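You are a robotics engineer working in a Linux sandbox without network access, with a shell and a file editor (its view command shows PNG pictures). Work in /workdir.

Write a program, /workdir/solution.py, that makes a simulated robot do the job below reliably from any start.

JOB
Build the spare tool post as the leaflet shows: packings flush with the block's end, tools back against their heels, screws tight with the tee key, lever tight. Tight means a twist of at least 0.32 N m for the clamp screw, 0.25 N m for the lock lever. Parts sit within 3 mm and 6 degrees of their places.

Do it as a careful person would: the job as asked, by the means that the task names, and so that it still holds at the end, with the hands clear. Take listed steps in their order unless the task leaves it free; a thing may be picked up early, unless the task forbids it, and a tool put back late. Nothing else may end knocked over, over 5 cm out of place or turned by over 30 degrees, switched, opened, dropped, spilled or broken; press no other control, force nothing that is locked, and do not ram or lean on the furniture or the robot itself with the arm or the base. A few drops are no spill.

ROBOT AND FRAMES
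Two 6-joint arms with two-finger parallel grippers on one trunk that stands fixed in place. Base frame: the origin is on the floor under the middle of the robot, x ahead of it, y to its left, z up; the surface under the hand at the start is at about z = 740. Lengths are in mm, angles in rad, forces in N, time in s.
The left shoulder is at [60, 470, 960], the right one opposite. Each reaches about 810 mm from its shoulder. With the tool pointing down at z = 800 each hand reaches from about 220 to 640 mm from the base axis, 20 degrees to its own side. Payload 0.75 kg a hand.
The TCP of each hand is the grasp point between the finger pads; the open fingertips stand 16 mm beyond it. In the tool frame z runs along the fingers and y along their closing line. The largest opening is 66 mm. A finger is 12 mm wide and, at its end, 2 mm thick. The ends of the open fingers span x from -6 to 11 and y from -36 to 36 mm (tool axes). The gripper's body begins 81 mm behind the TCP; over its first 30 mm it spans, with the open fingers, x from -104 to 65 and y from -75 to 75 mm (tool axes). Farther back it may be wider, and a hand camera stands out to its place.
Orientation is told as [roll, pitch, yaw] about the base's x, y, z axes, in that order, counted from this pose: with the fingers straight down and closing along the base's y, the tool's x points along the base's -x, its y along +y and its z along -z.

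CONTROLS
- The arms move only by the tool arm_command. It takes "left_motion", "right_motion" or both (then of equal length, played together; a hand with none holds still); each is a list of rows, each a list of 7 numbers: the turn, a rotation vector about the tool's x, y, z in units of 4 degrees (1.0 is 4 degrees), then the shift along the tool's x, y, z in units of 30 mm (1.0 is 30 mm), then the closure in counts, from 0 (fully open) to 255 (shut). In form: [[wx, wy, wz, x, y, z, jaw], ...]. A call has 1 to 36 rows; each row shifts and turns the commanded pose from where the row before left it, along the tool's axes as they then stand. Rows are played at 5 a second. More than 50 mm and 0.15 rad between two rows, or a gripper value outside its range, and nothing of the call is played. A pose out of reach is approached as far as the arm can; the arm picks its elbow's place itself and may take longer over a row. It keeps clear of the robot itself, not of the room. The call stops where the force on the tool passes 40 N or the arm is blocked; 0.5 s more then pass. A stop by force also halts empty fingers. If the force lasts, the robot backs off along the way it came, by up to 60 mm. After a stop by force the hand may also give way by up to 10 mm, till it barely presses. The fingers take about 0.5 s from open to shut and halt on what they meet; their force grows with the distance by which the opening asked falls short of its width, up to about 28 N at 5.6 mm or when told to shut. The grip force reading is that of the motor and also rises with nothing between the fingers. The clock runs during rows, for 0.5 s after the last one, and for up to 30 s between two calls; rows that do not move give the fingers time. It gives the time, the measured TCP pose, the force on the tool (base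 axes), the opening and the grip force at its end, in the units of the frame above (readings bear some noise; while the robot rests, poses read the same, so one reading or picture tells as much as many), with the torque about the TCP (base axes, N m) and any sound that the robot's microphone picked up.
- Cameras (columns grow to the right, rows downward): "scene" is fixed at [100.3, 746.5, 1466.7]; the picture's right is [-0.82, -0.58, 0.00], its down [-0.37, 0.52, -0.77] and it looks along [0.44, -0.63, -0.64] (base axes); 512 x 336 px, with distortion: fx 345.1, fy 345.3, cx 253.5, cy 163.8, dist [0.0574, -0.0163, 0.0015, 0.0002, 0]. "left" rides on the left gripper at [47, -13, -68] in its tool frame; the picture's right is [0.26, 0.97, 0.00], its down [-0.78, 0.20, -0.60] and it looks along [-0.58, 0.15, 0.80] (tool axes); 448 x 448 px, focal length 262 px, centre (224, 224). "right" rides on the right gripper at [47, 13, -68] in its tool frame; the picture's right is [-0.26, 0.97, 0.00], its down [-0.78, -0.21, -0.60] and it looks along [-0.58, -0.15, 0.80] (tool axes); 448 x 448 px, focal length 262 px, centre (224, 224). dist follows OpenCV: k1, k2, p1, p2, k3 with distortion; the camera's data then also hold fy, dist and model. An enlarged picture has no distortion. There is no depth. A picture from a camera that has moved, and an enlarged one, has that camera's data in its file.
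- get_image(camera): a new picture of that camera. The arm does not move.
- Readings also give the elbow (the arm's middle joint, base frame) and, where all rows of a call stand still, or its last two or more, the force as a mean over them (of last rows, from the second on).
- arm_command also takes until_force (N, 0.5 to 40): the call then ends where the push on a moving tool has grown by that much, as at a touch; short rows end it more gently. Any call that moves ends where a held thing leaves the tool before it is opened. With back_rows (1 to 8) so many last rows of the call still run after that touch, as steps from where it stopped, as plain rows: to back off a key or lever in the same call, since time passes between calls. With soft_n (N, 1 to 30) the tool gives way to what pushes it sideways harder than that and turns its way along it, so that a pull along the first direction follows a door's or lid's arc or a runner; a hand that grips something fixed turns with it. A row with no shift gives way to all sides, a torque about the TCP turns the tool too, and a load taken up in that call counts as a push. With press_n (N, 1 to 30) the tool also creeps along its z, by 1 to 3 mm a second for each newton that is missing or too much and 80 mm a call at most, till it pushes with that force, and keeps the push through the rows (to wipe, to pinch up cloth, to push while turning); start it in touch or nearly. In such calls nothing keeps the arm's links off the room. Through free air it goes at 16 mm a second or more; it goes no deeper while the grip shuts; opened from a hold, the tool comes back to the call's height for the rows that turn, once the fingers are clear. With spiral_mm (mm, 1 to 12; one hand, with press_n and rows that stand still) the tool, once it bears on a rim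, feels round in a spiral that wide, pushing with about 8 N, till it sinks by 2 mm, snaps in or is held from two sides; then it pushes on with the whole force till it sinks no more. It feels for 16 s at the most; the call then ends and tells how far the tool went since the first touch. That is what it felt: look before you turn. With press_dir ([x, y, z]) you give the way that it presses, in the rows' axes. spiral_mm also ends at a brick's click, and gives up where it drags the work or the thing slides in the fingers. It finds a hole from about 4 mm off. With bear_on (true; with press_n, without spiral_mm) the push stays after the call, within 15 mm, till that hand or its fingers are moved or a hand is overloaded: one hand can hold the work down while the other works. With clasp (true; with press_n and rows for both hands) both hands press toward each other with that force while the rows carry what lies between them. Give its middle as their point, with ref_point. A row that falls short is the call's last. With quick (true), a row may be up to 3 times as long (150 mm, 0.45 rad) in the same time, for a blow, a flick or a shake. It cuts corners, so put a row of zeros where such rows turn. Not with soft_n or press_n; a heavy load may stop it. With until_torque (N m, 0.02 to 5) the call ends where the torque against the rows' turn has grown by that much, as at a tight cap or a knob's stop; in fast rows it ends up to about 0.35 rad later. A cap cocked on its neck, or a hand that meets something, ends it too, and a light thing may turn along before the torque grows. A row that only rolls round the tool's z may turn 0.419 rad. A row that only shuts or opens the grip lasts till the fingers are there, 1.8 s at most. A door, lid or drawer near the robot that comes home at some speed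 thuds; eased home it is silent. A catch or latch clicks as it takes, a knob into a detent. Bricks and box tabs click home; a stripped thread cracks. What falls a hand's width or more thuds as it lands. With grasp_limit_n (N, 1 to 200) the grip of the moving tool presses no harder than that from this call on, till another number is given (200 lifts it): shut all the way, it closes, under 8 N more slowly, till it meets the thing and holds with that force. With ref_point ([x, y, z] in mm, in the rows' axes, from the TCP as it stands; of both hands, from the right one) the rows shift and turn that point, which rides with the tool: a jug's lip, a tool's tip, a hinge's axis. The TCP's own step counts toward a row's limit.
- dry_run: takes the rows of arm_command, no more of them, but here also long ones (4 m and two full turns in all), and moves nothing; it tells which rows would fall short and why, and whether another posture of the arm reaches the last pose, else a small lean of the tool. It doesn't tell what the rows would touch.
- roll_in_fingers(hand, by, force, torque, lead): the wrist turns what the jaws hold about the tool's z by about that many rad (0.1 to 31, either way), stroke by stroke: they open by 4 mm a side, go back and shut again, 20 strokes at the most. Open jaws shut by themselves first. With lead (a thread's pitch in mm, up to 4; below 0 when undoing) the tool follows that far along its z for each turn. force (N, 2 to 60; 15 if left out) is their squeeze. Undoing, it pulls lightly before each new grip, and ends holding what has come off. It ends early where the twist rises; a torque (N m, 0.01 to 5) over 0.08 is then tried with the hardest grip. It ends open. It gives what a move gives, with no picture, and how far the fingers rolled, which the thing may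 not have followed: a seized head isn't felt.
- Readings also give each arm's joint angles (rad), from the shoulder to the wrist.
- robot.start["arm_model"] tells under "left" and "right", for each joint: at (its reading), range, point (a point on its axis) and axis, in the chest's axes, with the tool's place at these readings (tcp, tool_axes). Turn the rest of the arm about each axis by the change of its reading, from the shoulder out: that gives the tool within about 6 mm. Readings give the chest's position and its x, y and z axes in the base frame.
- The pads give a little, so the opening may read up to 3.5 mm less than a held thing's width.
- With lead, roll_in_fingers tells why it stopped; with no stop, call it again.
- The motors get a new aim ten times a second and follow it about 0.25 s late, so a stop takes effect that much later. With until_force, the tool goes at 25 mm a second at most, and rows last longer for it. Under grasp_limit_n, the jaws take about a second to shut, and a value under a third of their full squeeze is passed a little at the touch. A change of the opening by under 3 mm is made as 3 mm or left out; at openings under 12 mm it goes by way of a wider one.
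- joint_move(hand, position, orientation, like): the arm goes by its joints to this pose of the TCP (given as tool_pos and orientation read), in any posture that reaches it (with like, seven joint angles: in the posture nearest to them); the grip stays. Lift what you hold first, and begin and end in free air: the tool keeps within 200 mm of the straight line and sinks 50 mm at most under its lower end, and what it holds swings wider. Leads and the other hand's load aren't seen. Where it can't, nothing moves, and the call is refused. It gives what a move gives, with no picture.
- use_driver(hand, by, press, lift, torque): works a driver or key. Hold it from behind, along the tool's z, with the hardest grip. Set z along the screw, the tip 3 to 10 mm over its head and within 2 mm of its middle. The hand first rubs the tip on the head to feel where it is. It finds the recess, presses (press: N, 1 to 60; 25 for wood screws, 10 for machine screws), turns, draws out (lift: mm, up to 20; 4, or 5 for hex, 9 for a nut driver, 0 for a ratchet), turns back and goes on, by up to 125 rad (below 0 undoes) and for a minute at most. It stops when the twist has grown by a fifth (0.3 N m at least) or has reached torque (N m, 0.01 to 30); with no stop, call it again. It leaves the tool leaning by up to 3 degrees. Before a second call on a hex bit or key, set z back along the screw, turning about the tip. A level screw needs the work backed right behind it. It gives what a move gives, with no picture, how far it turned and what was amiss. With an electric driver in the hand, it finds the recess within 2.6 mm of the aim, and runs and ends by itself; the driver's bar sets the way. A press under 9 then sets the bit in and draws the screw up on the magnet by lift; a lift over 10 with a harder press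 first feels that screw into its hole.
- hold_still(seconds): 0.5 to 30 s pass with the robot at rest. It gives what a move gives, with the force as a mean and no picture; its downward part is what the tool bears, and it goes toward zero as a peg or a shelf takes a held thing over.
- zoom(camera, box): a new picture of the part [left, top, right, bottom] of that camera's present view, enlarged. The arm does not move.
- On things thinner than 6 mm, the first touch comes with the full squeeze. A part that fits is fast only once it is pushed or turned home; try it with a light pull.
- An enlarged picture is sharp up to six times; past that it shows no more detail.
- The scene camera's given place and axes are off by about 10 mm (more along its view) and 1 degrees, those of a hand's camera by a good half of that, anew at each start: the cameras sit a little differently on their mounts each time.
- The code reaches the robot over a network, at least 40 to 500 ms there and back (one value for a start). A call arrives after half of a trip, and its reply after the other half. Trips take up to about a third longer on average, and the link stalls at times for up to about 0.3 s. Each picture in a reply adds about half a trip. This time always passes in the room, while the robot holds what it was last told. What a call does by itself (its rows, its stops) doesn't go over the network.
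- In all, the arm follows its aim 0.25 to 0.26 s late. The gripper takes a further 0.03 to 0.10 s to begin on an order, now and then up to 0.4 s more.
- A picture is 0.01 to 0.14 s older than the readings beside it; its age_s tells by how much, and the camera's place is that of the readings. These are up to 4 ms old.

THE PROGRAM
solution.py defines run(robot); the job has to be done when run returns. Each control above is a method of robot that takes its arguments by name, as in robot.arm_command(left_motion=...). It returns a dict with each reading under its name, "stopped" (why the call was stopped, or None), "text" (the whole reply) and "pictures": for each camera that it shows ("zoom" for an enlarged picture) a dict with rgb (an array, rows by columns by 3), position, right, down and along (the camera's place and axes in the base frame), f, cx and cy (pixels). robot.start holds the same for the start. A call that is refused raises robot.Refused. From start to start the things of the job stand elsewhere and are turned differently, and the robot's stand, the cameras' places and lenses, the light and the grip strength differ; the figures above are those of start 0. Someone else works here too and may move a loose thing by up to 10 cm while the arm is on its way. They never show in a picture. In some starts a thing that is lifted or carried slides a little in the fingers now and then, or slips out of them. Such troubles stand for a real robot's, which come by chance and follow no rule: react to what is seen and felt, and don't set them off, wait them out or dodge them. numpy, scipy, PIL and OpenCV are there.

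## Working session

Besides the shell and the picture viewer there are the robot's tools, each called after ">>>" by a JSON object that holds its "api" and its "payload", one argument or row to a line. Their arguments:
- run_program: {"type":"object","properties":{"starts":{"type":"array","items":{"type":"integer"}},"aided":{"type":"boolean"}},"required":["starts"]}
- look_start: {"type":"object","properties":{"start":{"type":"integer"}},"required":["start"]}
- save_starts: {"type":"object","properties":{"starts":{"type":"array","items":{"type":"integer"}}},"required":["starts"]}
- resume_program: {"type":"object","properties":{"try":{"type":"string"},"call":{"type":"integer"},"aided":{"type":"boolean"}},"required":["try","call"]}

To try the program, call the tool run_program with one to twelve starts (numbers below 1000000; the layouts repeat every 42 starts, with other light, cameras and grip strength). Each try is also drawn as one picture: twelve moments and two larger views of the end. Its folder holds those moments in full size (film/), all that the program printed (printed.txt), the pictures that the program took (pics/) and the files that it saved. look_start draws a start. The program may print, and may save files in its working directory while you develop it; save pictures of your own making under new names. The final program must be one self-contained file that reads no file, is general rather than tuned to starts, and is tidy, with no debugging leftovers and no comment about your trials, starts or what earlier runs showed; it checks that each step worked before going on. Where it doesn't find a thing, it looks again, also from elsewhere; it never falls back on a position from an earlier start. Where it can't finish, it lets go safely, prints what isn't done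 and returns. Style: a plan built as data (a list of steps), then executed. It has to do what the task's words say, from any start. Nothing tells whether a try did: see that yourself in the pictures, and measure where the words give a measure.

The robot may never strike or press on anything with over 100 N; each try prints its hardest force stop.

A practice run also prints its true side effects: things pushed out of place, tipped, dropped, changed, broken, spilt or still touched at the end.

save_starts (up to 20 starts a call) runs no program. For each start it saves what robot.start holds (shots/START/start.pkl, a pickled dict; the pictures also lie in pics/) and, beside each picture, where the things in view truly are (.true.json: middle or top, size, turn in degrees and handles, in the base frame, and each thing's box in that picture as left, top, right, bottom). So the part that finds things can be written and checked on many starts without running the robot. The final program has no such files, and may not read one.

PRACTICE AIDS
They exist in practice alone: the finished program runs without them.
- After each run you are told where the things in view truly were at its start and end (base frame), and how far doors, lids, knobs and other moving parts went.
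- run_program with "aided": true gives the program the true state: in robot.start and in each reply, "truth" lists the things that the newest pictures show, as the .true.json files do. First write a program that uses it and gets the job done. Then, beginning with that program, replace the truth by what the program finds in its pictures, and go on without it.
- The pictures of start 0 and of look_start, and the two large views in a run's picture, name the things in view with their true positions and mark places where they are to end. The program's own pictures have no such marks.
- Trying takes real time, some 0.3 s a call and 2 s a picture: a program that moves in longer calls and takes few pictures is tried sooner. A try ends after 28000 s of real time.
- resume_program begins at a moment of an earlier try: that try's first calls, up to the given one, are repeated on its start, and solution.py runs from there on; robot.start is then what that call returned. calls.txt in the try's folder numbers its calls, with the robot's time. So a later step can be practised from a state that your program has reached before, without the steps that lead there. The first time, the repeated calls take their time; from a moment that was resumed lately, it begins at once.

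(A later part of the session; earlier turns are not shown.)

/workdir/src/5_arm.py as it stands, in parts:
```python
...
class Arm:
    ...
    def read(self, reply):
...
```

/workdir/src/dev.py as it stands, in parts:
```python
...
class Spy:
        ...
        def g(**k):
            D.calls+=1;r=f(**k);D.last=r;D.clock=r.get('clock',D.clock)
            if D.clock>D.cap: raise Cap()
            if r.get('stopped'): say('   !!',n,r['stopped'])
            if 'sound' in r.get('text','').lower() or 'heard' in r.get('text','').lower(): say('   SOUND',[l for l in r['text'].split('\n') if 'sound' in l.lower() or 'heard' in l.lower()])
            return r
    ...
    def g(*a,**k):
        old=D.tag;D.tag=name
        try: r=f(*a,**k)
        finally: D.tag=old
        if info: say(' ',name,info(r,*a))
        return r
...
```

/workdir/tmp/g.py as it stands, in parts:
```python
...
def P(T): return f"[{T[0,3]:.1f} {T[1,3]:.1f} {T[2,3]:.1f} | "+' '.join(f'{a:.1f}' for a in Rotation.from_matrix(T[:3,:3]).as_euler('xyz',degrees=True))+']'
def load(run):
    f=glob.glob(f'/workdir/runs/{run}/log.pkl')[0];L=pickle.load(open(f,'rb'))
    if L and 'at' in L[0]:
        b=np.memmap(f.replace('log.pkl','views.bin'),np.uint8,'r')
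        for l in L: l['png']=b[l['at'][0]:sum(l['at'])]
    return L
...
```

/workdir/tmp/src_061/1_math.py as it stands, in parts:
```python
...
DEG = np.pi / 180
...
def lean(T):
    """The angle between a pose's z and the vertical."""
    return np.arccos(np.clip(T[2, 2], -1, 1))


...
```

>>> {"api": "run_program", "payload": {
  "starts": [126,128,129,131,133,134,136,138,140,142],
  "aided": true
}}

```text
start 126: the program ran to its end; ended at 693 s after 303 calls; force stops 0; side effects: none; picture: runs/063_start126/film.png
truly, at the start (base frame, mm): bronze pivot sleeve middle [442.0, 23.0, 764.0], turned 88.0 degrees; seating ring middle [723.0, 318.0, 744.0], turned 32.0 degrees; slotted tool block middle [529.0, 233.0, 761.0], turned 90.0 degrees; heeled packing middle [431.0, 447.0, 748.0], turned -113.0 degrees; green lathe tool middle [679.0, 426.0, 746.0], turned -100.0 degrees; heeled packing middle [402.0, 303.0, 748.0], turned 177.0 degrees; green lathe tool middle [540.0, 388.0, 746.0], turned -107.0 degrees; tall post collar middle [542.0, -383.0, 754.0], turned 34.0 degrees; brass thrust washer middle [659.0, -107.0, 762.0], turned -126.0 degrees; clamp screw middle [412.0, -49.0, 745.0], turned -64.0 degrees; clamp screw middle [546.0, -171.0, 745.0], turned -115.0 degrees; clamp screw middle [367.0, -268.0, 745.0], turned 87.0 degrees; clamp screw middle [370.0, -354.0, 745.0], turned 96.0 degrees; lock lever middle [650.0, -264.0, 751.0], turned -16.0 degrees; packing rest middle [450.0, 360.0, 747.0], turned -90.0 degrees; screw block middle [450.0, -280.0, 751.0], turned -90.0 degrees
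truly, at the end (base frame, mm): bronze pivot sleeve middle [560.0, 30.0, 818.0], turned 142.0 degrees; seating ring middle [560.0, 31.0, 798.0], turned -87.0 degrees; slotted tool block middle [426.0, 158.0, 768.0], turned 91.0 degrees; heeled packing middle [431.0, 447.0, 748.0], turned -113.0 degrees; green lathe tool middle [679.0, 426.0, 746.0], turned -100.0 degrees; heeled packing middle [402.0, 303.0, 748.0], turned 177.0 degrees; green lathe tool middle [540.0, 388.0, 746.0], turned -107.0 degrees; tall post collar middle [542.0, -383.0, 754.0], turned 34.0 degrees; brass thrust washer middle [659.0, -107.0, 762.0], turned -126.0 degrees; clamp screw middle [412.0, -49.0, 745.0], turned -64.0 degrees; clamp screw middle [546.0, -171.0, 745.0], turned -115.0 degrees; clamp screw middle [367.0, -268.0, 745.0], turned 87.0 degrees; clamp screw middle [370.0, -354.0, 745.0], turned 96.0 degrees; lock lever middle [650.0, -264.0, 751.0], turned -16.0 degrees; packing rest middle [450.0, 360.0, 747.0], turned -90.0 degrees; screw block middle [450.0, -280.0, 751.0], turned -90.0 degrees
the ring is not in the fingers
the block is not in the fingers
the left arm was stopped: stopped in row 8 (left hand): the arm was blocked; the commanded pose is now the measured one
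the left arm was stopped: stopped in row 9 (left hand): the arm was blocked; the commanded pose is now the measured one
the left arm was stopped: stopped in row 9 (left hand): the arm was blocked; the commanded pose is now the measured one
the left arm was stopped: stopped in row 9 (left hand): the arm was blocked; the commanded pose is now the measured one
the left arm was stopped: stopped in row 8 (left hand): the arm was blocked; the commanded pose is now the measured one
the left arm was stopped: stopped in row 10 (left hand): the arm was blocked; the commanded pose is now the measured one
the left arm was stopped: stopped in row 10 (left hand): the arm was blocked; the commanded pose is now the measured one
the left arm was stopped: stopped in row 10 (left hand): the arm was blocked; the commanded pose is now the measured one
the left arm was stopped: stopped in row 8 (left hand): the arm was blocked; the commanded pose is now the measured one
Not done: put the block on; put packing 1 in; put packing 2 in; put tool 1 in; put tool 2 in; run screw 1 down; run screw 2 down; run screw 3 down; run screw 4 down; check slot 1; check slot 2; look at the socket of screw 1; look at the socket of screw 2; look at the socket of screw 3; look at the socket of screw 4; tighten screw 1; tighten screw 2; tighten screw 3; tighten screw 4; put the key back; square the block; put the collar on; put the washer on; run the lever down; tighten the lever; take the hands away

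start 128: the program ran to its end; ended at 3314 s after 1341 calls; force stops 0; side effects: none; picture: runs/063_start128/film.png
truly, at the start (base frame, mm): bronze pivot sleeve middle [280.0, 77.0, 764.0], turned -25.0 degrees; seating ring middle [418.0, 291.0, 744.0], turned 42.0 degrees; slotted tool block middle [311.0, 159.0, 761.0], turned -125.0 degrees; heeled packing middle [313.0, 408.0, 758.0], turned -132.0 degrees; green lathe tool middle [499.0, 500.0, 746.0], turned 163.0 degrees; heeled packing middle [270.0, 300.0, 748.0], turned 148.0 degrees; green lathe tool middle [510.0, 351.0, 746.0], turned 136.0 degrees; tall post collar middle [451.0, 201.0, 754.0], turned -41.0 degrees; brass thrust washer middle [383.0, -95.0, 762.0], turned -57.0 degrees; clamp screw middle [312.0, -7.0, 745.0], turned 110.0 degrees; clamp screw middle [433.0, -240.0, 745.0], turned -59.0 degrees; clamp screw middle [288.0, -202.0, 745.0], turned 133.0 degrees; clamp screw middle [269.0, -139.0, 745.0], turned 43.0 degrees; lock lever middle [555.0, -114.0, 751.0], turned -61.0 degrees; washer peg middle [383.0, -95.0, 752.0], turned -57.0 degrees; screw block middle [350.0, -230.0, 751.0], turned -90.0 degrees
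truly, at the end (base frame, mm): seating ring middle [460.0, 80.0, 798.0], turned -91.0 degrees; slotted tool block middle [460.0, 80.0, 823.0], turned -89.0 degrees; heeled packing middle [448.0, 104.0, 820.0], turned -91.0 degrees; green lathe tool middle [458.0, 59.0, 823.0], turned 91.0 degrees; heeled packing middle [474.0, 60.0, 820.0], turned 91.0 degrees; green lathe tool middle [464.0, 103.0, 823.0], turned -92.0 degrees; tall post collar middle [460.0, 80.0, 858.0], turned -62.0 degrees; brass thrust washer middle [460.0, 80.0, 874.0], turned -4.0 degrees; clamp screw middle [446.0, 101.0, 844.0], turned -139.0 degrees; clamp screw middle [474.0, 59.0, 844.0], turned -64.0 degrees; clamp screw middle [446.0, 59.0, 844.0], turned -95.0 degrees; lock lever middle [477.0, 59.0, 899.0], turned -141.0 degrees; packing rest middle [303.0, 427.0, 747.0], turned -59.0 degrees; screw block middle [350.0, -230.0, 751.0], turned -90.0 degrees; red tee key middle [635.0, -302.0, 799.0], turned -97.0 degrees; key block middle [635.0, -303.0, 757.0], turned -97.0 degrees
the tool does not go into its slot
The tool post is built.

start 129: the program ran to its end; ended at 1882 s after 769 calls; force stops 0; side effects: none; picture: runs/063_start129/film.png
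truly, at the start (base frame, mm): bronze pivot sleeve middle [526.0, 402.0, 764.0], turned -176.0 degrees; seating ring middle [406.0, 340.0, 744.0], turned -102.0 degrees; slotted tool block middle [500.0, 279.0, 761.0], turned 165.0 degrees; heeled packing middle [424.0, 574.0, 748.0], turned -17.0 degrees; green lathe tool middle [601.0, 488.0, 746.0], turned 94.0 degrees; heeled packing middle [427.0, 461.0, 761.0], turned -58.0 degrees; green lathe tool middle [622.0, 432.0, 746.0], turned -110.0 degrees; tall post collar middle [363.0, 90.0, 754.0], turned 147.0 degrees; brass thrust washer middle [508.0, -73.0, 762.0], turned -66.0 degrees; clamp screw middle [443.0, -57.0, 745.0], turned 9.0 degrees; clamp screw middle [322.0, -161.0, 745.0], turned -92.0 degrees; clamp screw middle [332.0, -103.0, 745.0], turned -50.0 degrees; clamp screw middle [376.0, -313.0, 745.0], turned -149.0 degrees; lock lever middle [616.0, -155.0, 751.0], turned 10.0 degrees; screw block middle [400.0, -180.0, 751.0], turned -90.0 degrees; washer peg middle [508.0, -73.0, 752.0], turned -66.0 degrees
truly, at the end (base frame, mm): bronze pivot sleeve middle [510.0, 130.0, 818.0], turned 160.0 degrees; seating ring middle [510.0, 130.0, 798.0], turned -90.0 degrees; slotted tool block middle [510.0, 131.0, 823.0], turned -86.0 degrees; heeled packing middle [525.0, 111.0, 820.0], turned 95.0 degrees; green lathe tool middle [601.0, 488.0, 746.0], turned 94.0 degrees; heeled packing middle [489.0, 155.0, 820.0], turned -62.0 degrees; green lathe tool middle [514.0, 153.0, 821.0], turned -87.0 degrees; tall post collar middle [363.0, 90.0, 754.0], turned 147.0 degrees; brass thrust washer middle [508.0, -73.0, 762.0], turned -66.0 degrees; clamp screw middle [443.0, -57.0, 745.0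], turned 9.0 degrees; clamp screw middle [322.0, -161.0, 745.0], turned -92.0 degrees; clamp screw middle [332.0, -103.0, 745.0], turned -50.0 degrees; clamp screw middle [376.0, -313.0, 745.0], turned -149.0 degrees; lock lever middle [616.0, -155.0, 751.0], turned 10.0 degrees; packing rest middle [454.0, 506.0, 747.0], turned -89.0 degrees; screw block middle [400.0, -180.0, 751.0], turned -90.0 degrees
the tool is not on the post
the packing is not on the post
no packing is found
no packing is found
Not done: put tool 1 in; put tool 2 in; run screw 1 down; run screw 2 down; run screw 3 down; run screw 4 down; check slot 1; check slot 2; look at the socket of screw 1; look at the socket of screw 2; look at the socket of screw 3; look at the socket of screw 4; tighten screw 1; tighten screw 2; tighten screw 3; tighten screw 4; put the key back; square the block; put the collar on; put the washer on; run the lever down; tighten the lever; take the hands away

start 131: the program ran to its end; ended at 3103 s after 1262 calls; force stops 0; side effects: none; picture: runs/063_start131/film.png
truly, at the start (base frame, mm): bronze pivot sleeve middle [536.0, 247.0, 764.0], turned -28.0 degrees; seating ring middle [429.0, 171.0, 744.0], turned -32.0 degrees; slotted tool block middle [538.0, 152.0, 761.0], turned -47.0 degrees; heeled packing middle [316.0, 380.0, 748.0], turned 26.0 degrees; green lathe tool middle [515.0, 449.0, 746.0], turned -137.0 degrees; heeled packing middle [425.0, 167.0, 756.0], turned -152.0 degrees; green lathe tool middle [677.0, 281.0, 746.0], turned -56.0 degrees; tall post collar middle [566.0, -243.0, 754.0], turned -49.0 degrees; brass thrust washer middle [466.0, -204.0, 762.0], turned -90.0 degrees; clamp screw middle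 [347.0, -240.0, 745.0], turned -112.0 degrees; clamp screw middle [527.0, -194.0, 745.0], turned -159.0 degrees; clamp screw middle [296.0, -315.0, 745.0], turned -156.0 degrees; clamp screw middle [329.0, -375.0, 745.0], turned -166.0 degrees; lock lever middle [493.0, -381.0, 751.0], turned -70.0 degrees; washer peg middle [466.0, -204.0, 752.0], turned -90.0 degrees; screw block middle [400.0, -330.0, 751.0], turned -90.0 degrees
truly, at the end (base frame, mm): seating ring middle [510.0, -20.0, 798.0], turned -91.0 degrees; slotted tool block middle [510.0, -20.0, 823.0], turned -89.0 degrees; heeled packing middle [497.0, 1.0, 820.0], turned -89.0 degrees; green lathe tool middle [507.0, -42.0, 823.0], turned 89.0 degrees; heeled packing middle [523.0, -42.0, 820.0], turned 91.0 degrees; green lathe tool middle [514.0, 1.0, 823.0], turned -89.0 degrees; tall post collar middle [510.0, -20.0, 858.0], turned -36.0 degrees; brass thrust washer middle [510.0, -20.0, 874.0], turned -169.0 degrees; clamp screw middle [496.0, -41.0, 844.0], turned -89.0 degrees; clamp screw middle [495.0, 1.0, 844.0], turned -118.0 degrees; clamp screw middle [524.0, -41.0, 844.0], turned -104.0 degrees; lock lever middle [510.0, -47.0, 899.0], turned -179.0 degrees; screw block middle [400.0, -330.0, 751.0], turned -90.0 degrees; packing rest middle [400.0, 310.0, 747.0], turned -90.0 degrees; red tee key middle [619.0, -411.0, 799.0], turned -112.0 degrees; washer peg middle [466.0, -204.0, 752.0], turned -90.0 degrees
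The tool post is built.

start 133: the program ran to its end; ended at 756 s after 296 calls; force stops 1, the hardest at 40 N; side effects: none; picture: runs/063_start133/film.png
truly, at the start (base frame, mm): bronze pivot sleeve middle [593.0, -220.0, 764.0], turned -105.0 degrees; seating ring middle [526.0, 167.0, 744.0], turned -57.0 degrees; slotted tool block middle [406.0, 139.0, 761.0], turned 87.0 degrees; heeled packing middle [452.0, 349.0, 748.0], turned 98.0 degrees; green lathe tool middle [658.0, 256.0, 746.0], turned 159.0 degrees; heeled packing middle [461.0, 255.0, 759.0], turned 42.0 degrees; green lathe tool middle [552.0, 327.0, 746.0], turned 4.0 degrees; tall post collar middle [476.0, -392.0, 754.0], turned 105.0 degrees; brass thrust washer middle [493.0, -314.0, 762.0], turned -60.0 degrees; clamp screw middle [326.0, -281.0, 745.0], turned 135.0 degrees; clamp screw middle [327.0, -215.0, 745.0], turned 168.0 degrees; clamp screw middle [399.0, -257.0, 745.0], turned -71.0 degrees; clamp screw middle [327.0, -456.0, 745.0], turned -63.0 degrees; lock lever middle [590.0, -333.0, 762.0], turned -118.0 degrees; screw block middle [400.0, -380.0, 751.0], turned -90.0 degrees; washer peg middle [493.0, -314.0, 752.0], turned -60.0 degrees
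truly, at the end (base frame, mm): bronze pivot sleeve middle [510.0, -70.0, 818.0], turned -152.0 degrees; seating ring middle [510.0, -70.0, 798.0], turned -88.0 degrees; slotted tool block middle [367.0, -43.0, 761.0], turned -90.0 degrees; heeled packing middle [461.0, 255.0, 759.0], turned 42.0 degrees; tall post collar middle [476.0, -392.0, 754.0], turned 105.0 degrees; brass thrust washer middle [493.0, -314.0, 762.0], turned -60.0 degrees; clamp screw middle [326.0, -281.0, 745.0], turned 135.0 degrees; clamp screw middle [327.0, -215.0, 745.0], turned 168.0 degrees; clamp screw middle [399.0, -257.0, 745.0], turned -71.0 degrees; clamp screw middle [327.0, -456.0, 745.0], turned -63.0 degrees; lock lever middle [590.0, -333.0, 762.0], turned -118.0 degrees; screw block middle [400.0, -380.0, 751.0], turned -90.0 degrees; red tee key middle [597.0, -438.0, 799.0], turned -65.0 degrees; washer peg middle [493.0, -314.0, 752.0], turned -60.0 degrees; key block middle [597.0, -438.0, 757.0], turned -65.0 degrees
the block is not in the fingers
the left arm was stopped: stopped in row 8 (left hand): the arm was blocked; the commanded pose is now the measured one
the left arm was stopped: stopped in row 10 (left hand): the arm was blocked; the commanded pose is now the measured one
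the left arm was stopped: stopped in row 9 (left hand): the arm was blocked; the commanded pose is now the measured one
the left arm was stopped: stopped in row 10 (left hand): the arm was blocked; the commanded pose is now the measured one
the left arm was stopped: stopped in row 8 (left hand): the arm was blocked; the commanded pose is now the measured one
the left arm was stopped: stopped in row 10 (left hand): the arm was blocked; the commanded pose is now the measured one
the left arm was stopped: stopped in row 9 (left hand): the arm was blocked; the commanded pose is now the measured one
the left arm was stopped: stopped in row 9 (left hand): the arm was blocked; the commanded pose is now the measured one
the left arm was stopped: stopped in row 5 (left hand): the force on the tool passed its limit at 40 N (the readings are from after the stop); the commanded pose is now the measured one
Not done: put the block on; put packing 1 in; put packing 2 in; put tool 1 in; put tool 2 in; run screw 1 down; run screw 2 down; run screw 3 down; run screw 4 down; check slot 1; check slot 2; look at the socket of screw 1; look at the socket of screw 2; look at the socket of screw 3; look at the socket of screw 4; tighten screw 1; tighten screw 2; tighten screw 3; tighten screw 4; put the key back; square the block; put the collar on; put the washer on; run the lever down; tighten the lever; take the hands away

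start 134: the program ran to its end; ended at 3167 s after 1316 calls; force stops 0; side effects: none; picture: runs/063_start134/film.png
truly, at the start (base frame, mm): bronze pivot sleeve middle [515.0, 498.0, 764.0], turned -117.0 degrees; seating ring middle [365.0, 283.0, 744.0], turned 5.0 degrees; slotted tool block middle [493.0, 220.0, 761.0], turned 13.0 degrees; heeled packing middle [311.0, 443.0, 751.0], turned 87.0 degrees; green lathe tool middle [665.0, 449.0, 746.0], turned -114.0 degrees; heeled packing middle [436.0, 424.0, 748.0], turned -125.0 degrees; green lathe tool middle [519.0, 373.0, 746.0], turned -125.0 degrees; tall post collar middle [585.0, -189.0, 754.0], turned 145.0 degrees; brass thrust washer middle [517.0, -221.0, 762.0], turned -81.0 degrees; clamp screw middle [424.0, -122.0, 745.0], turned 58.0 degrees; clamp screw middle [270.0, -137.0, 745.0], turned -157.0 degrees; clamp screw middle [287.0, -239.0, 745.0], turned -177.0 degrees; clamp screw middle [271.0, -187.0, 745.0], turned 176.0 degrees; lock lever middle [681.0, -151.0, 751.0], turned 127.0 degrees; screw block middle [350.0, -230.0, 751.0], turned -90.0 degrees; packing rest middle [302.0, 401.0, 747.0], turned -94.0 degrees
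truly, at the end (base frame, mm): seating ring middle [460.0, 79.0, 798.0], turned -91.0 degrees; slotted tool block middle [460.0, 80.0, 823.0], turned -89.0 degrees; green lathe tool middle [462.0, 102.0, 823.0], turned -85.0 degrees; tall post collar middle [460.0, 80.0, 858.0], turned -140.0 degrees; brass thrust washer middle [460.0, 80.0, 875.0], turned -52.0 degrees; clamp screw middle [445.0, 101.0, 844.0], turned -143.0 degrees; lock lever middle [680.0, -148.0, 751.0], turned 127.0 degrees; packing rest middle [302.0, 401.0, 747.0], turned -94.0 degrees; red tee key middle [558.0, -321.0, 799.0], turned -64.0 degrees; screw block middle [350.0, -230.0, 751.0], turned -90.0 degrees; key block middle [556.0, -322.0, 757.0], turned -65.0 degrees; washer peg middle [517.0, -221.0, 752.0], turned -81.0 degrees
the left arm was stopped: stopped in row 16 (left hand): the arm was blocked (hand on something outside); the commanded pose is now the measured one
there is no way to take the lever to its place
the lever is not in the fingers
there is no way to take the lever to its place
there is no way to take the lever to its place
Not done: run the lever down; tighten the lever; take the hands away

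start 136: the program ran to its end; ended at 3025 s after 1263 calls; force stops 0; side effects: none; picture: runs/063_start136/film.png
truly, at the start (base frame, mm): bronze pivot sleeve middle [333.0, -15.0, 764.0], turned -115.0 degrees; seating ring middle [590.0, 133.0, 744.0], turned 29.0 degrees; slotted tool block middle [469.0, 221.0, 761.0], turned 24.0 degrees; heeled packing middle [281.0, 448.0, 748.0], turned 68.0 degrees; green lathe tool middle [478.0, 519.0, 746.0], turned 7.0 degrees; heeled packing middle [371.0, 395.0, 758.0], turned 107.0 degrees; green lathe tool middle [327.0, 238.0, 746.0], turned 98.0 degrees; tall post collar middle [595.0, 13.0, 754.0], turned -141.0 degrees; brass thrust washer middle [559.0, -164.0, 762.0], turned -61.0 degrees; clamp screw middle [356.0, -126.0, 745.0], turned -107.0 degrees; clamp screw middle [393.0, -179.0, 745.0], turned 176.0 degrees; clamp screw middle [475.0, -201.0, 745.0], turned -119.0 degrees; clamp screw middle [416.0, -309.0, 745.0], turned -149.0 degrees; lock lever middle [693.0, -170.0, 751.0], turned -102.0 degrees; packing rest middle [331.0, 386.0, 747.0], turned -71.0 degrees; screw block middle [350.0, -280.0, 751.0], turned -90.0 degrees
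truly, at the end (base frame, mm): bronze pivot sleeve middle [460.0, 30.0, 818.0], turned -27.0 degrees; slotted tool block middle [460.0, 29.0, 823.0], turned 86.0 degrees; heeled packing middle [472.0, 7.0, 820.0], turned 86.0 degrees; green lathe tool middle [456.0, 8.0, 823.0], turned 86.0 degrees; green lathe tool middle [466.0, 50.0, 823.0], turned -94.0 degrees; tall post collar middle [402.0, 485.0, 754.0], turned -156.0 degrees; brass thrust washer middle [559.0, -164.0, 762.0], turned -61.0 degrees; clamp screw middle [448.0, 51.0, 844.0], turned 101.0 degrees; clamp screw middle [444.0, 9.0, 844.0], turned -112.0 degrees; clamp screw middle [476.0, 49.0, 844.0], turned 120.0 degrees; clamp screw middle [472.0, 7.0, 844.0], turned -97.0 degrees; lock lever middle [693.0, -170.0, 751.0], turned -102.0 degrees; washer peg middle [559.0, -164.0, 752.0], turned -61.0 degrees; red tee key middle [232.0, -120.0, 747.0], turned 91.0 degrees; screw block middle [350.0, -280.0, 751.0], turned -90.0 degrees; tool post leaflet middle [762.0, 122.0, 873.0], turned -92.0 degrees
the ring is not where it was
the left arm was stopped: a pose is out of reach
the left arm does not get where it is sent
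the left arm was stopped: a pose is out of reach
the left arm was stopped: a pose is out of reach
the left arm does not get where it is sent
the left arm was stopped: a pose is out of reach
the left arm does not get where it is sent
the left arm has no free way
the left arm has no free way
the left arm was stopped: a pose is out of reach
the left arm was stopped: a pose is out of reach
maximum recursion depth exceeded
Not done: put the key back; square the block; put the collar on; put the washer on; run the lever down; tighten the lever; take the hands away

start 138: the program ran to its end; ended at 4301 s after 2006 calls; force stops 0; side effects: none; picture: runs/063_start138/film.png
truly, at the start (base frame, mm): bronze pivot sleeve middle [438.0, 110.0, 764.0], turned 110.0 degrees; seating ring middle [648.0, 205.0, 744.0], turned -173.0 degrees; slotted tool block middle [545.0, 233.0, 761.0], turned -3.0 degrees; heeled packing middle [444.0, 473.0, 748.0], turned -1.0 degrees; green lathe tool middle [723.0, 390.0, 746.0], turned -48.0 degrees; heeled packing middle [469.0, 307.0, 762.0], turned -80.0 degrees; green lathe tool middle [613.0, 361.0, 746.0], turned -92.0 degrees; tall post collar middle [435.0, -99.0, 754.0], turned 117.0 degrees; brass thrust washer middle [569.0, -197.0, 762.0], turned -87.0 degrees; clamp screw middle [367.0, -125.0, 745.0], turned -100.0 degrees; clamp screw middle [393.0, -199.0, 745.0], turned -3.0 degrees; clamp screw middle [369.0, -293.0, 745.0], turned -103.0 degrees; clamp screw middle [460.0, -427.0, 745.0], turned -130.0 degrees; lock lever middle [667.0, -215.0, 751.0], turned 121.0 degrees; packing rest middle [465.0, 332.0, 747.0], turned -80.0 degrees; screw block middle [450.0, -280.0, 751.0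], turned -90.0 degrees
truly, at the end (base frame, mm): bronze pivot sleeve middle [560.0, 30.0, 818.0], turned 171.0 degrees; seating ring middle [560.0, 29.0, 798.0], turned -90.0 degrees; slotted tool block middle [560.0, 30.0, 823.0], turned 91.0 degrees; heeled packing middle [574.0, 9.0, 820.0], turned 93.0 degrees; green lathe tool middle [558.0, 9.0, 823.0], turned 91.0 degrees; heeled packing middle [547.0, 51.0, 820.0], turned -87.0 degrees; green lathe tool middle [563.0, 51.0, 823.0], turned -88.0 degrees; tall post collar middle [435.0, -99.0, 754.0], turned 117.0 degrees; brass thrust washer middle [569.0, -197.0, 762.0], turned -87.0 degrees; clamp screw middle [546.0, 51.0, 844.0], turned 140.0 degrees; clamp screw middle [547.0, 9.0, 844.0], turned -132.0 degrees; clamp screw middle [574.0, 51.0, 844.0], turned 126.0 degrees; clamp screw middle [575.0, 9.0, 844.0], turned -118.0 degrees; lock lever middle [667.0, -215.0, 751.0], turned 121.0 degrees; washer peg middle [569.0, -197.0, 752.0], turned -87.0 degrees; red tee key middle [530.0, -336.0, 799.0], turned -105.0 degrees
the ring is not where it was
the left arm was stopped: a pose is out of reach
capped

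start 140: the program ran to its end; ended at 393 s after 180 calls; force stops 0; side effects: none; picture: runs/063_start140/film.png
truly, at the start (base frame, mm): bronze pivot sleeve middle [512.0, 459.0, 764.0], turned -79.0 degrees; seating ring middle [355.0, 96.0, 744.0], turned -41.0 degrees; slotted tool block middle [415.0, 242.0, 761.0], turned 41.0 degrees; heeled packing middle [343.0, 460.0, 756.0], turned 130.0 degrees; green lathe tool middle [595.0, 473.0, 746.0], turned 113.0 degrees; heeled packing middle [369.0, 334.0, 748.0], turned 112.0 degrees; green lathe tool middle [530.0, 382.0, 746.0], turned -114.0 degrees; tall post collar middle [557.0, -247.0, 754.0], turned -94.0 degrees; brass thrust washer middle [476.0, -163.0, 762.0], turned -72.0 degrees; clamp screw middle [379.0, 15.0, 745.0], turned 47.0 degrees; clamp screw middle [457.0, -85.0, 745.0], turned -169.0 degrees; clamp screw middle [325.0, -207.0, 745.0], turned -87.0 degrees; clamp screw middle [399.0, -360.0, 745.0], turned -112.0 degrees; lock lever middle [591.0, -166.0, 751.0], turned -137.0 degrees; packing rest middle [394.0, 440.0, 747.0], turned -94.0 degrees; screw block middle [400.0, -230.0, 751.0], turned -90.0 degrees
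truly, at the end (base frame, mm): seating ring middle [413.0, 59.0, 744.0], turned -9.0 degrees; slotted tool block middle [415.0, 242.0, 761.0], turned 41.0 degrees; heeled packing middle [343.0, 460.0, 756.0], turned 130.0 degrees; green lathe tool middle [595.0, 473.0, 746.0], turned 113.0 degrees; green lathe tool middle [530.0, 382.0, 746.0], turned -114.0 degrees; tall post collar middle [557.0, -247.0, 754.0], turned -94.0 degrees; brass thrust washer middle [476.0, -163.0, 762.0], turned -72.0 degrees; clamp screw middle [379.0, 15.0, 745.0], turned 47.0 degrees; clamp screw middle [457.0, -85.0, 745.0], turned -169.0 degrees; clamp screw middle [325.0, -207.0, 745.0], turned -87.0 degrees; clamp screw middle [399.0, -360.0, 745.0], turned -112.0 degrees; lock lever middle [591.0, -166.0, 751.0], turned -137.0 degrees; packing rest middle [394.0, 440.0, 747.0], turned -94.0 degrees; screw block middle [400.0, -230.0, 751.0], turned -90.0 degrees; red tee key middle [679.0, -293.0, 799.0], turned -70.0 degrees; washer peg middle [476.0, -163.0, 752.0], turned -72.0 degrees
the ring is not in the fingers
the ring is not in the fingers
the ring is not in the fingers
the ring is not in the fingers
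Not done: put the ring on; put the block on; put packing 1 in; put packing 2 in; put tool 1 in; put tool 2 in; run screw 1 down; run screw 2 down; run screw 3 down; run screw 4 down; check slot 1; check slot 2; look at the socket of screw 1; look at the socket of screw 2; look at the socket of screw 3; look at the socket of screw 4; tighten screw 1; tighten screw 2; tighten screw 3; tighten screw 4; put the key back; square the block; put the collar on; put the washer on; run the lever down; tighten the lever; take the hands away

start 142: the program ran to its end; ended at 1769 s after 614 calls; force stops 0; side effects: none; picture: runs/063_start142/film.png
truly, at the start (base frame, mm): bronze pivot sleeve middle [480.0, 186.0, 764.0], turned -124.0 degrees; seating ring middle [547.0, 130.0, 744.0], turned 70.0 degrees; slotted tool block middle [294.0, 182.0, 761.0], turned -154.0 degrees; heeled packing middle [258.0, 378.0, 758.0], turned -59.0 degrees; green lathe tool middle [513.0, 551.0, 746.0], turned -75.0 degrees; heeled packing middle [223.0, 292.0, 751.0], turned 106.0 degrees; green lathe tool middle [476.0, 329.0, 746.0], turned 114.0 degrees; tall post collar middle [519.0, -298.0, 754.0], turned -149.0 degrees; brass thrust washer middle [401.0, -154.0, 762.0], turned -103.0 degrees; clamp screw middle [296.0, -79.0, 745.0], turned 108.0 degrees; clamp screw middle [288.0, -217.0, 745.0], turned 74.0 degrees; clamp screw middle [327.0, -236.0, 761.0], turned -84.0 degrees; clamp screw middle [304.0, -369.0, 745.0], turned -123.0 degrees; lock lever middle [611.0, -201.0, 751.0], turned 163.0 degrees; packing rest middle [277.0, 344.0, 747.0], turned -119.0 degrees; screw block middle [325.0, -214.0, 751.0], turned -84.0 degrees
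truly, at the end (base frame, mm): bronze pivot sleeve middle [410.0, 80.0, 818.0], turned -143.0 degrees; seating ring middle [410.0, 80.0, 798.0], turned -88.0 degrees; slotted tool block middle [410.0, 80.0, 823.0], turned -91.0 degrees; heeled packing middle [398.0, 102.0, 820.0], turned -91.0 degrees; green lathe tool middle [407.0, 58.0, 823.0], turned 89.0 degrees; heeled packing middle [423.0, 59.0, 820.0], turned 90.0 degrees; green lathe tool middle [414.0, 102.0, 823.0], turned -91.0 degrees; tall post collar middle [519.0, -298.0, 754.0], turned -149.0 degrees; brass thrust washer middle [401.0, -154.0, 762.0], turned -103.0 degrees; clamp screw middle [296.0, -79.0, 745.0], turned 108.0 degrees; clamp screw middle [288.0, -217.0, 745.0], turned 74.0 degrees; clamp screw middle [396.0, 101.0, 852.0], turned -157.0 degrees; clamp screw middle [304.0, -369.0, 745.0], turned -123.0 degrees; lock lever middle [611.0, -201.0, 751.0], turned 163.0 degrees; packing rest middle [277.0, 344.0, 747.0], turned -119.0 degrees; washer peg middle [401.0, -154.0, 752.0], turned -103.0 degrees
the ring is not in the fingers
the block is not in the fingers
the packing is not in the fingers
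maximum recursion depth exceeded
maximum recursion depth exceeded
maximum recursion depth exceeded
maximum recursion depth exceeded
maximum recursion depth exceeded
maximum recursion depth exceeded
maximum recursion depth exceeded
maximum recursion depth exceeded
maximum recursion depth exceeded
maximum recursion depth exceeded
maximum recursion depth exceeded
maximum recursion depth exceeded
maximum recursion depth exceeded
maximum recursion depth exceeded
maximum recursion depth exceeded
maximum recursion depth exceeded
maximum recursion depth exceeded
maximum recursion depth exceeded
maximum recursion depth exceeded
maximum recursion depth exceeded
Not done: run screw 1 down; run screw 2 down; run screw 3 down; run screw 4 down; check slot 1; check slot 2; look at the socket of screw 1; look at the socket of screw 2; look at the socket of screw 3; look at the socket of screw 4; tighten screw 1; tighten screw 2; tighten screw 3; tighten screw 4; put the key back; square the block; put the collar on; put the washer on; run the lever down; tighten the lever; take the hands away
```

```bash
cd /workdir && cat L && W=220 ./L 063_start140 | tail -n 50
```

```text
#!/bin/bash
# L runprefix [from_call [to_call]]
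d=$(ls -d /workdir/runs/* | tail -1); [ -n "$1" ] && d=$(ls -d /workdir/runs/$1 /workdir/runs/$1_* 2>/dev/null | tail -1); echo $d
python - "$d/log.txt" "${2:-0}" "${3:-999999}" <<'PY'
import sys,re,os
a,b=int(sys.argv[2]),int(sys.argv[3]);n=0;tb=[]
for l in open(sys.argv[1]):
    l=re.sub(r'np.float64\(([-0-9.e]*)\)',r'\1',l.rstrip());m=re.match(r'\s*(\d+)\s+\d+s',l)
    if m: n=int(m[1])
    if not a<=n<=b: continue
    if not m:
        f=re.search(r'line \d+, in (\S+)',l)
        if f and f[1] not in('g','_f','attempt'): tb.append(f[1])
        if re.match(r'\S*(Trouble|Stop|Slip|Error|Refused)\S*:',l): print('   TB',','.join(tb),l.replace('<run_path>.','')[:110]);tb=[]
        continue
    if ' gauge [[' in l and not os.environ.get('A') or '== kept' in l or 'TROUBLE Traceback' in l: continue
    l=re.sub(r'\s+',' ',l).replace('[ ','[').replace(' ]',']').replace('; the commanded pose is now the measured one','').replace(' (the readings are from after the stop)','')
    print(l[:int(os.environ.get('W',170))])
PY
/workdir/runs/063_start140
 0 0s ##### calibrate the arms on the slide
 42 90s ##### find the parts
 72 134s ##### bring the parts within reach
 72 134s ##### put the sleeve on
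 76 171s look sleeve 1.52 [516.1 453.3 740.8 | -0.0 -0.3 0.0]
 76 171s inspect sleeve True [516.1 453.3 740.8 | -0.0 -0.3 0.0] (rot [0.04 -0.21 0.03] mm [-0.5 0.46 0.57])
 84 192s take sleeve left skew 0 moved (rot [-1.2 -1.44 -0.11] mm [0.95 0.53 -0.07]) opening 16.1 of 18 tilt 55 score 0.69
 91 210s lined sleeve [-4.15 -1.61 -0.39] [0.16 -0.75 -7.33] left [-0.07 0. 0.53]
 95 213s lined sleeve [-0.86 0.15 -0.25] [-0.03 -0.2 0.51] left [-0.1 -0.2 0.3]
 96 215s entry [-0.09 -0.16 -0.81] [0.9, -0.1, -0.8]
 100 222s seated (rot [-0.51 0.03 0.35] mm [0.07 0.03 1.23]) [-0.8, 0.5, -1.5]
 104 226s released (rot [-0.04 -0.24 0.] mm [0.1 0.01 0.7]) ([510.0, 80.0, 818.0], -52.0, 0)
 104 226s ##### put the ring on
 108 237s look ring 1.71 [356.6 90.6 740.1 | -0.5 -0.3 49.9]
 108 237s inspect ring True [356.6 90.6 740.1 | -0.5 -0.3 49.9] (rot [-0.07 -0.52 1.66] mm [0.53 -0.22 -0.41])
   TB put_on_stud,thread_on,fetch,take,close_on,check_hold Slip: the ring is not in the fingers
 124 274s look ring 1.73 [365.1 79.7 739.9 | -0.4 -0.5 57.7]
 128 282s look ring 1.7 [364.6 79.9 740.4 | 0.0 0.1 56.9]
 128 282s inspect ring True [364.6 79.9 740.4 | 0.0 0.1 56.9] (rot [0.1 -0.23 8.23] mm [8.93 -10.92 0.05])
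   TB put_on_stud,thread_on,fetch,take,close_on,check_hold Slip: the ring is not in the fingers
 144 316s look ring 1.73 [379.2 64.4 740.6 | -0.2 -0.3 62.5]
 148 323s look ring 1.7 [378.8 64.4 740.4 | -0.1 -0.1 62.5]
 148 323s inspect ring True [378.8 64.4 740.4 | -0.1 -0.1 62.5] (rot [0.17 -0.41 5.7] mm [14.75 -15.36 0.1])
   TB put_on_stud,thread_on,fetch,take,close_on,check_hold Slip: the ring is not in the fingers
 164 358s look ring 1.71 [396.7 53.2 739.9 | -0.6 -0.6 58.0]
 168 365s look ring 1.7 [396.1 53.3 740.7 | -0.2 0.2 56.8]
 168 365s inspect ring True [396.1 53.3 740.7 | -0.2 0.2 56.8] (rot [-0.49 -0.69 -5.18] mm [17.85 -11.59 0.18])
   TB put_on_stud,thread_on,fetch,take,close_on,check_hold Slip: the ring is not in the fingers
 180 393s real 444 cpu 78
```

```bash
cd /workdir && W=220 ./L 063_start126 | sed -n '20,90p'
```

```text
 132 318s !! arm_command stopped in row 9 (left hand): the held thing left the tool
   TB follow,send Slip: the left arm was stopped: stopped in row 9 (left hand): the held thing left the tool; the commanded pose
   TB put_on_stud,thread_on,fetch,take,glide,follow,check_hold Slip: the ring is not in the fingers
 141 338s look ring 1.6 [517.8 505.9 739.5 | 1.4 0.8 90.1]
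 141 338s inspect ring True [517.8 505.9 739.5 | 1.4 0.8 90.1] (rot [-0.23 0.99 0.08] mm [-0.46 -0.41 0.46])
 149 356s take ring left skew 0 moved (rot [0.26 -1.03 0.73] mm [-0.05 0.28 -0.26]) opening 52.9 of 54 tilt 37 score 0.86
 156 372s lined ring [-0.37 -0.63 0.64] [-0.41 -0.47 -4.82] left [-0.16 -0.58 0.68]
 157 375s entry [-0.6 1.03 0.12] [2.9, -1.5, -2.3]
 165 386s lined ring [-0.2 0.21 -0.28] [-0.11 -0.62 -0.41] left [-0.72 0.62 -1.19]
 166 389s entry [-0.04 0.98 -4.8] [-10.3, 7.9, -2.7]
 170 394s seated (rot [5.46 5.59 -1.29] mm [-1.27 -0.12 4.06]) [-2.4, 1.5, -1.7]
 176 408s released (rot [0.82 0.04 3.22] mm [-0.96 -0.15 0.67]) ([560.0, 31.0, 798.0], -87.0, 0)
 176 408s ##### put the block on
 180 416s look block 1.72 [524.2 233.4 740.0 | -0.6 0.2 0.0]
 180 416s inspect block True [524.2 233.4 740.0 | -0.6 0.2 0.0] (rot [0.08 1.02 179.94] mm [0.12 -0.68 -0.1])
 189 435s take block left skew 0 moved (rot [0.54 -0.22 0.13] mm [-1.98 0.67 -0.54]) opening 55.9 of 56 tilt 61 score 0.81
 190 438s !! arm_command stopped in row 10 (left hand): the held thing left the tool
 190 438s SOUND ['heard: thud']
   TB follow,send Slip: the left arm was stopped: stopped in row 10 (left hand): the held thing left the tool; the commanded pos
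   TB put_on_stud,thread_on,travel,arrive,follow,check_hold Slip: the block is not in the fingers
 199 458s look block 0.51 [576.6 225.6 767.0 | 89.6 0.2 57.9]
 199 458s inspect block False [522.2 234.1 739.4 | 0.1 0.0 -179.9] (rot [0. 0. 0.] mm [0. 0. 0.])
 234 548s look block 1.68 [612.3 177.1 768.0 | 90.1 -0.0 -148.3]
 234 548s inspect block True [612.3 177.1 768.0 | 90.1 -0.0 -148.3] (rot [-0.06 -0.33 179.62] mm [22.28 -35.33 -0.24])
 242 569s !! arm_command stopped in row 8 (left hand): the arm was blocked
   TB put_on_stud,thread_on,fetch,take,glide,follow,send Stop: the left arm was stopped: stopped in row 8 (left hand): the arm was blocked; the commanded pose is now t
 244 572s !! arm_command stopped in row 9 (left hand): the arm was blocked
   TB recover,back_out,glide,follow,send Stop: the left arm was stopped: stopped in row 9 (left hand): the arm was blocked; the commanded pose is now t
 246 575s !! arm_command stopped in row 9 (left hand): the arm was blocked
   TB recover,back_out,glide,follow,send Stop: the left arm was stopped: stopped in row 9 (left hand): the arm was blocked; the commanded pose is now t
 248 578s !! arm_command stopped in row 9 (left hand): the arm was blocked
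   TB recover,back_out,glide,follow,send Stop: the left arm was stopped: stopped in row 9 (left hand): the arm was blocked; the commanded pose is now t
 259 601s look block 1.68 [600.2 182.6 768.3 | 90.1 -0.0 -148.7]
 259 601s inspect block True [600.2 182.6 768.3 | 90.1 -0.0 -148.7] (rot [-92.85 151.05 5.11] mm [0.17 -1.84 -0.04])
 267 619s !! arm_command stopped in row 8 (left hand): the arm was blocked
   TB put_on_stud,thread_on,fetch,take,glide,follow,send Stop: the left arm was stopped: stopped in row 8 (left hand): the arm was blocked; the commanded pose is now t
 269 622s !! arm_command stopped in row 10 (left hand): the arm was blocked
   TB recover,back_out,glide,follow,send Stop: the left arm was stopped: stopped in row 10 (left hand): the arm was blocked; the commanded pose is now 
 271 626s !! arm_command stopped in row 10 (left hand): the arm was blocked
   TB recover,back_out,glide,follow,send Stop: the left arm was stopped: stopped in row 10 (left hand): the arm was blocked; the commanded pose is now 
 273 629s !! arm_command stopped in row 10 (left hand): the arm was blocked
   TB recover,back_out,glide,follow,send Stop: the left arm was stopped: stopped in row 10 (left hand): the arm was blocked; the commanded pose is now 
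 284 650s look block 1.68 [589.3 187.9 768.0 | 90.1 -0.3 -148.3]
 284 650s inspect block True [589.3 187.9 768.0 | 90.1 -0.3 -148.3] (rot [-1.21 -3.58 0.33] mm [0.83 0.79 -3.54])
 294 672s !! arm_command stopped in row 8 (left hand): the arm was blocked
   TB put_on_stud,thread_on,fetch,take,glide,follow,send Stop: the left arm was stopped: stopped in row 8 (left hand): the arm was blocked; the commanded pose is now t
 303 692s real 697 cpu 110
```

```bash
cd /workdir && cat tmp/s.py tmp/mv.py tmp/g.py; sed -n '108,120p' runs/063_start140/calls.txt | cut -c1-260
```

```text
# usage: s.py run tag|calls... : montage of views with their last fits per kind
exec(open('/workdir/tmp/g.py').read())
import os
run=sys.argv[1];L=load(run if 'start' in run else run+'*');sel=[]
for a in sys.argv[2:]:
    if a.isdigit(): sel+=[l for l in L if l['call']==int(a)]
    elif '-' in a and a[0].isdigit(): x,y=map(int,a.split('-'));sel+=[l for l in L if x<=l['call']<=y]
    else: sel+=[l for l in L if l['tag']==a]
ims=[];sc=float(os.environ.get('S',1))
for l in sel:
    last={}
    for f in l['fits']: last[f[0]]=f
    v=mk(l);items=[(SHAPES[k],v.camera@inv(f[5])@f[1]) for k,f in last.items() if k]
    ims.append(draw(v,[] if os.environ.get('N') else items,sc,float(os.environ.get('GM',.7))))
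mont(ims,min(len(ims),int(os.environ.get('C',3))),'tmp/m.png',[f"{l['call']} {l['side']} {l['tag']}" for l in sel])
exec(open('/workdir/tmp/g.py').read())
M=pickle.load(open(glob.glob(f'/workdir/runs/{sys.argv[1]}/moves.pkl' if 'start' in sys.argv[1] else f'/workdir/runs/{sys.argv[1]}*/moves.pkl')[0],'rb'))
a,b=map(int,sys.argv[2:4]);I=lambda v:' '.join(f'{x*1000:.0f}' for x in v);F=lambda v,n=1:' '.join(f'{x:.{n}f}' for x in v)
for m in M:
    if a<=m['call']<=b:
        s=m['side'];g=gap(forward(s,m['path'][-1]),forward(s,m['q']))
        print(m['call'],s[0],m['tag'],len(m['path']),'q',F(m['q'],2),'| short',I(m['path'][-1]-m['q']),'| mm',F(g[3:]),'| lead',I(m['lead']),'| F',F(m['W'][3:],0),'T',F(m['W'][:3]))
import sys,glob;sys.path.insert(0,'/workdir/tmp')
exec(''.join(open(f).read() for f in sorted(glob.glob('/workdir/src/[0-9]_*.py'))))
import pickle
from mont import mont
np.set_printoptions(precision=2,suppress=True,linewidth=200)
def P(T): return f"[{T[0,3]:.1f} {T[1,3]:.1f} {T[2,3]:.1f} | "+' '.join(f'{a:.1f}' for a in Rotation.from_matrix(T[:3,:3]).as_euler('xyz',degrees=True))+']'
def load(run):
    f=glob.glob(f'/workdir/runs/{run}/log.pkl')[0];L=pickle.load(open(f,'rb'))
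    if L and 'at' in L[0]:
        b=np.memmap(f.replace('log.pkl','views.bin'),np.uint8,'r')
        for l in L: l['png']=b[l['at'][0]:sum(l['at'])]
    return L
def mk(l,cam=None):
    v=View(dict(rgb=cv2.imdecode(l['png'],1),f=l['f'],cx=l['c'][0],cy=l['c'][1]),l['camera'] if cam is None else cam,[(finger_shape(round(l['opening'])),l['pose'])]);v.log=l;return v
def draw(view,items,scale=1.5,gamma=.7,flip=True):
    im=cv2.resize((255*(view.rgb/255)**gamma).astype(np.uint8),None,fx=scale,fy=scale,interpolation=cv2.INTER_CUBIC)
    for k,(sh,T) in enumerate(items):
        for u in view.outline(sh,T,5)[1]: cv2.circle(im,tuple(np.round(((u+.5)*scale-.5)*8).astype(int)),7,[(0,255,255),(255,255,0),(255,0,255),(0,255,0)][k%4],-1,cv2.LINE_AA,3)
    return np.ascontiguousarray(im[::-1,::-1]) if flip else im
_d=open('/workdir/src/dev.py').read()
exec('def restore'+_d.split('def restore')[1].split('def run')[0].replace("D.calls=s['call'];",""))
def state(run,name): return restore(None,pickle.load(open(glob.glob(f'/workdir/runs/{run}*/state_{name}.pkl')[0],'rb')))
108 237.3 s zoom
109 243.9 s arm_command
110 243.9 s zoom
111 245.1 s arm_command
112 247.5 s arm_command
113 249.1 s arm_command
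114 250.6 s arm_command
115 252.2 s arm_command
116 253.1 s arm_command
117 256.1 s arm_command
118 257.1 s arm_command
119 261.7 s arm_command
120 266.7 s arm_command
```

```bash
cd /workdir && python tmp/mv.py 063_start140 108 120; python tmp/s.py 063_start140 110 130 150; python - <<'EOF'
exec(open('/workdir/tmp/g.py').read())
for l in load('063_start140'):
    if l['call'] in (110,130,150): print(l['call'],P(l['pose']),180-lean(l['pose'])/DEG,[(f[0],P(f[1]),round(f[2],2)) for f in l['fits']],[t['centre'] for t in l['truth'] if 'ring' in t['name']])
EOF
```

```text
109 l take 9 q 1.14 0.62 1.60 -0.60 0.96 1.76 | short 0 5 -8 5 3 -4 | mm -0.1 -1.5 -0.7 | lead -1 2 -0 -4 0 4 | F -3 3 -1 T -0.2 -0.0 -0.1
112 l take 5 q 1.11 0.69 1.59 -0.61 0.88 1.74 | short -0 1 -3 5 -2 -2 | mm -0.1 -1.0 -0.1 | lead -1 3 -3 -3 1 3 | F -1 3 -1 T -0.2 -0.1 -0.1
113 l take 1 q 1.10 0.71 1.59 -0.62 0.87 1.74 | short 2 0 0 3 -2 -1 | mm -1.1 -0.7 -0.5 | lead -1 4 -3 -2 1 3 | F 0 -0 -2 T -0.2 -0.1 -0.1
114 l take 1 q 1.10 0.71 1.59 -0.61 0.87 1.74 | short -1 -0 0 2 -4 -5 | mm 0.2 -0.4 -0.1 | lead -0 4 -3 -1 0 3 | F 1 -1 -1 T 0.1 0.0 0.0
117 l  8 q 1.14 0.61 1.59 -0.57 0.96 1.71 | short 1 -1 3 -1 -4 -1 | mm -0.5 -0.1 -0.4 | lead -0 4 -3 -0 -1 2 | F 2 -2 -1 T 0.2 0.0 0.1
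119 l  16 q 0.20 -0.18 1.88 -0.09 1.46 0.01 | short -2 3 -1 2 5 -3 | mm -0.5 0.4 -0.7 | lead -0 4 -3 -0 -1 2 | F 2 -1 -0 T -0.1 -0.1 -0.0
120 r  15 q 0.17 -0.17 1.88 0.01 1.40 -0.03 | short 4 1 5 -2 -4 7 | mm -0.6 0.9 -1.7 | lead -0 5 -2 5 -1 -3 | F 1 1 1 T -0.0 0.2 0.0
110 [337.4 85.5 801.3 | -179.7 23.2 -159.9] 23.155522619024083 [('ring', '[355.7 90.8 740.3 | 0.1 0.3 48.7]', np.float64(0.82)), ('ring', '[355.7 90.8 740.3 | 0.1 0.3 48.7]', np.float64(0.82))] [[355.0, 96.0, 744.0]]
130 [346.5 70.7 800.9 | -180.0 22.5 -153.0] 22.46222204355334 [('ring', '[364.1 79.8 740.3 | 0.1 0.2 56.8]', np.float64(0.82)), ('ring', '[364.1 79.8 740.3 | 0.1 0.2 56.8]', np.float64(0.82))] [[363.0, 85.0, 744.0]]
150 [352.6 69.3 797.6 | -179.8 30.1 167.6] 30.14454857736007 [('ring', '[378.2 64.9 740.6 | 0.7 0.2 62.0]', np.float64(0.84)), ('ring', '[378.2 64.9 740.6 | 0.7 0.2 62.0]', np.float64(0.84))] [[378.0, 69.0, 744.0]]
```

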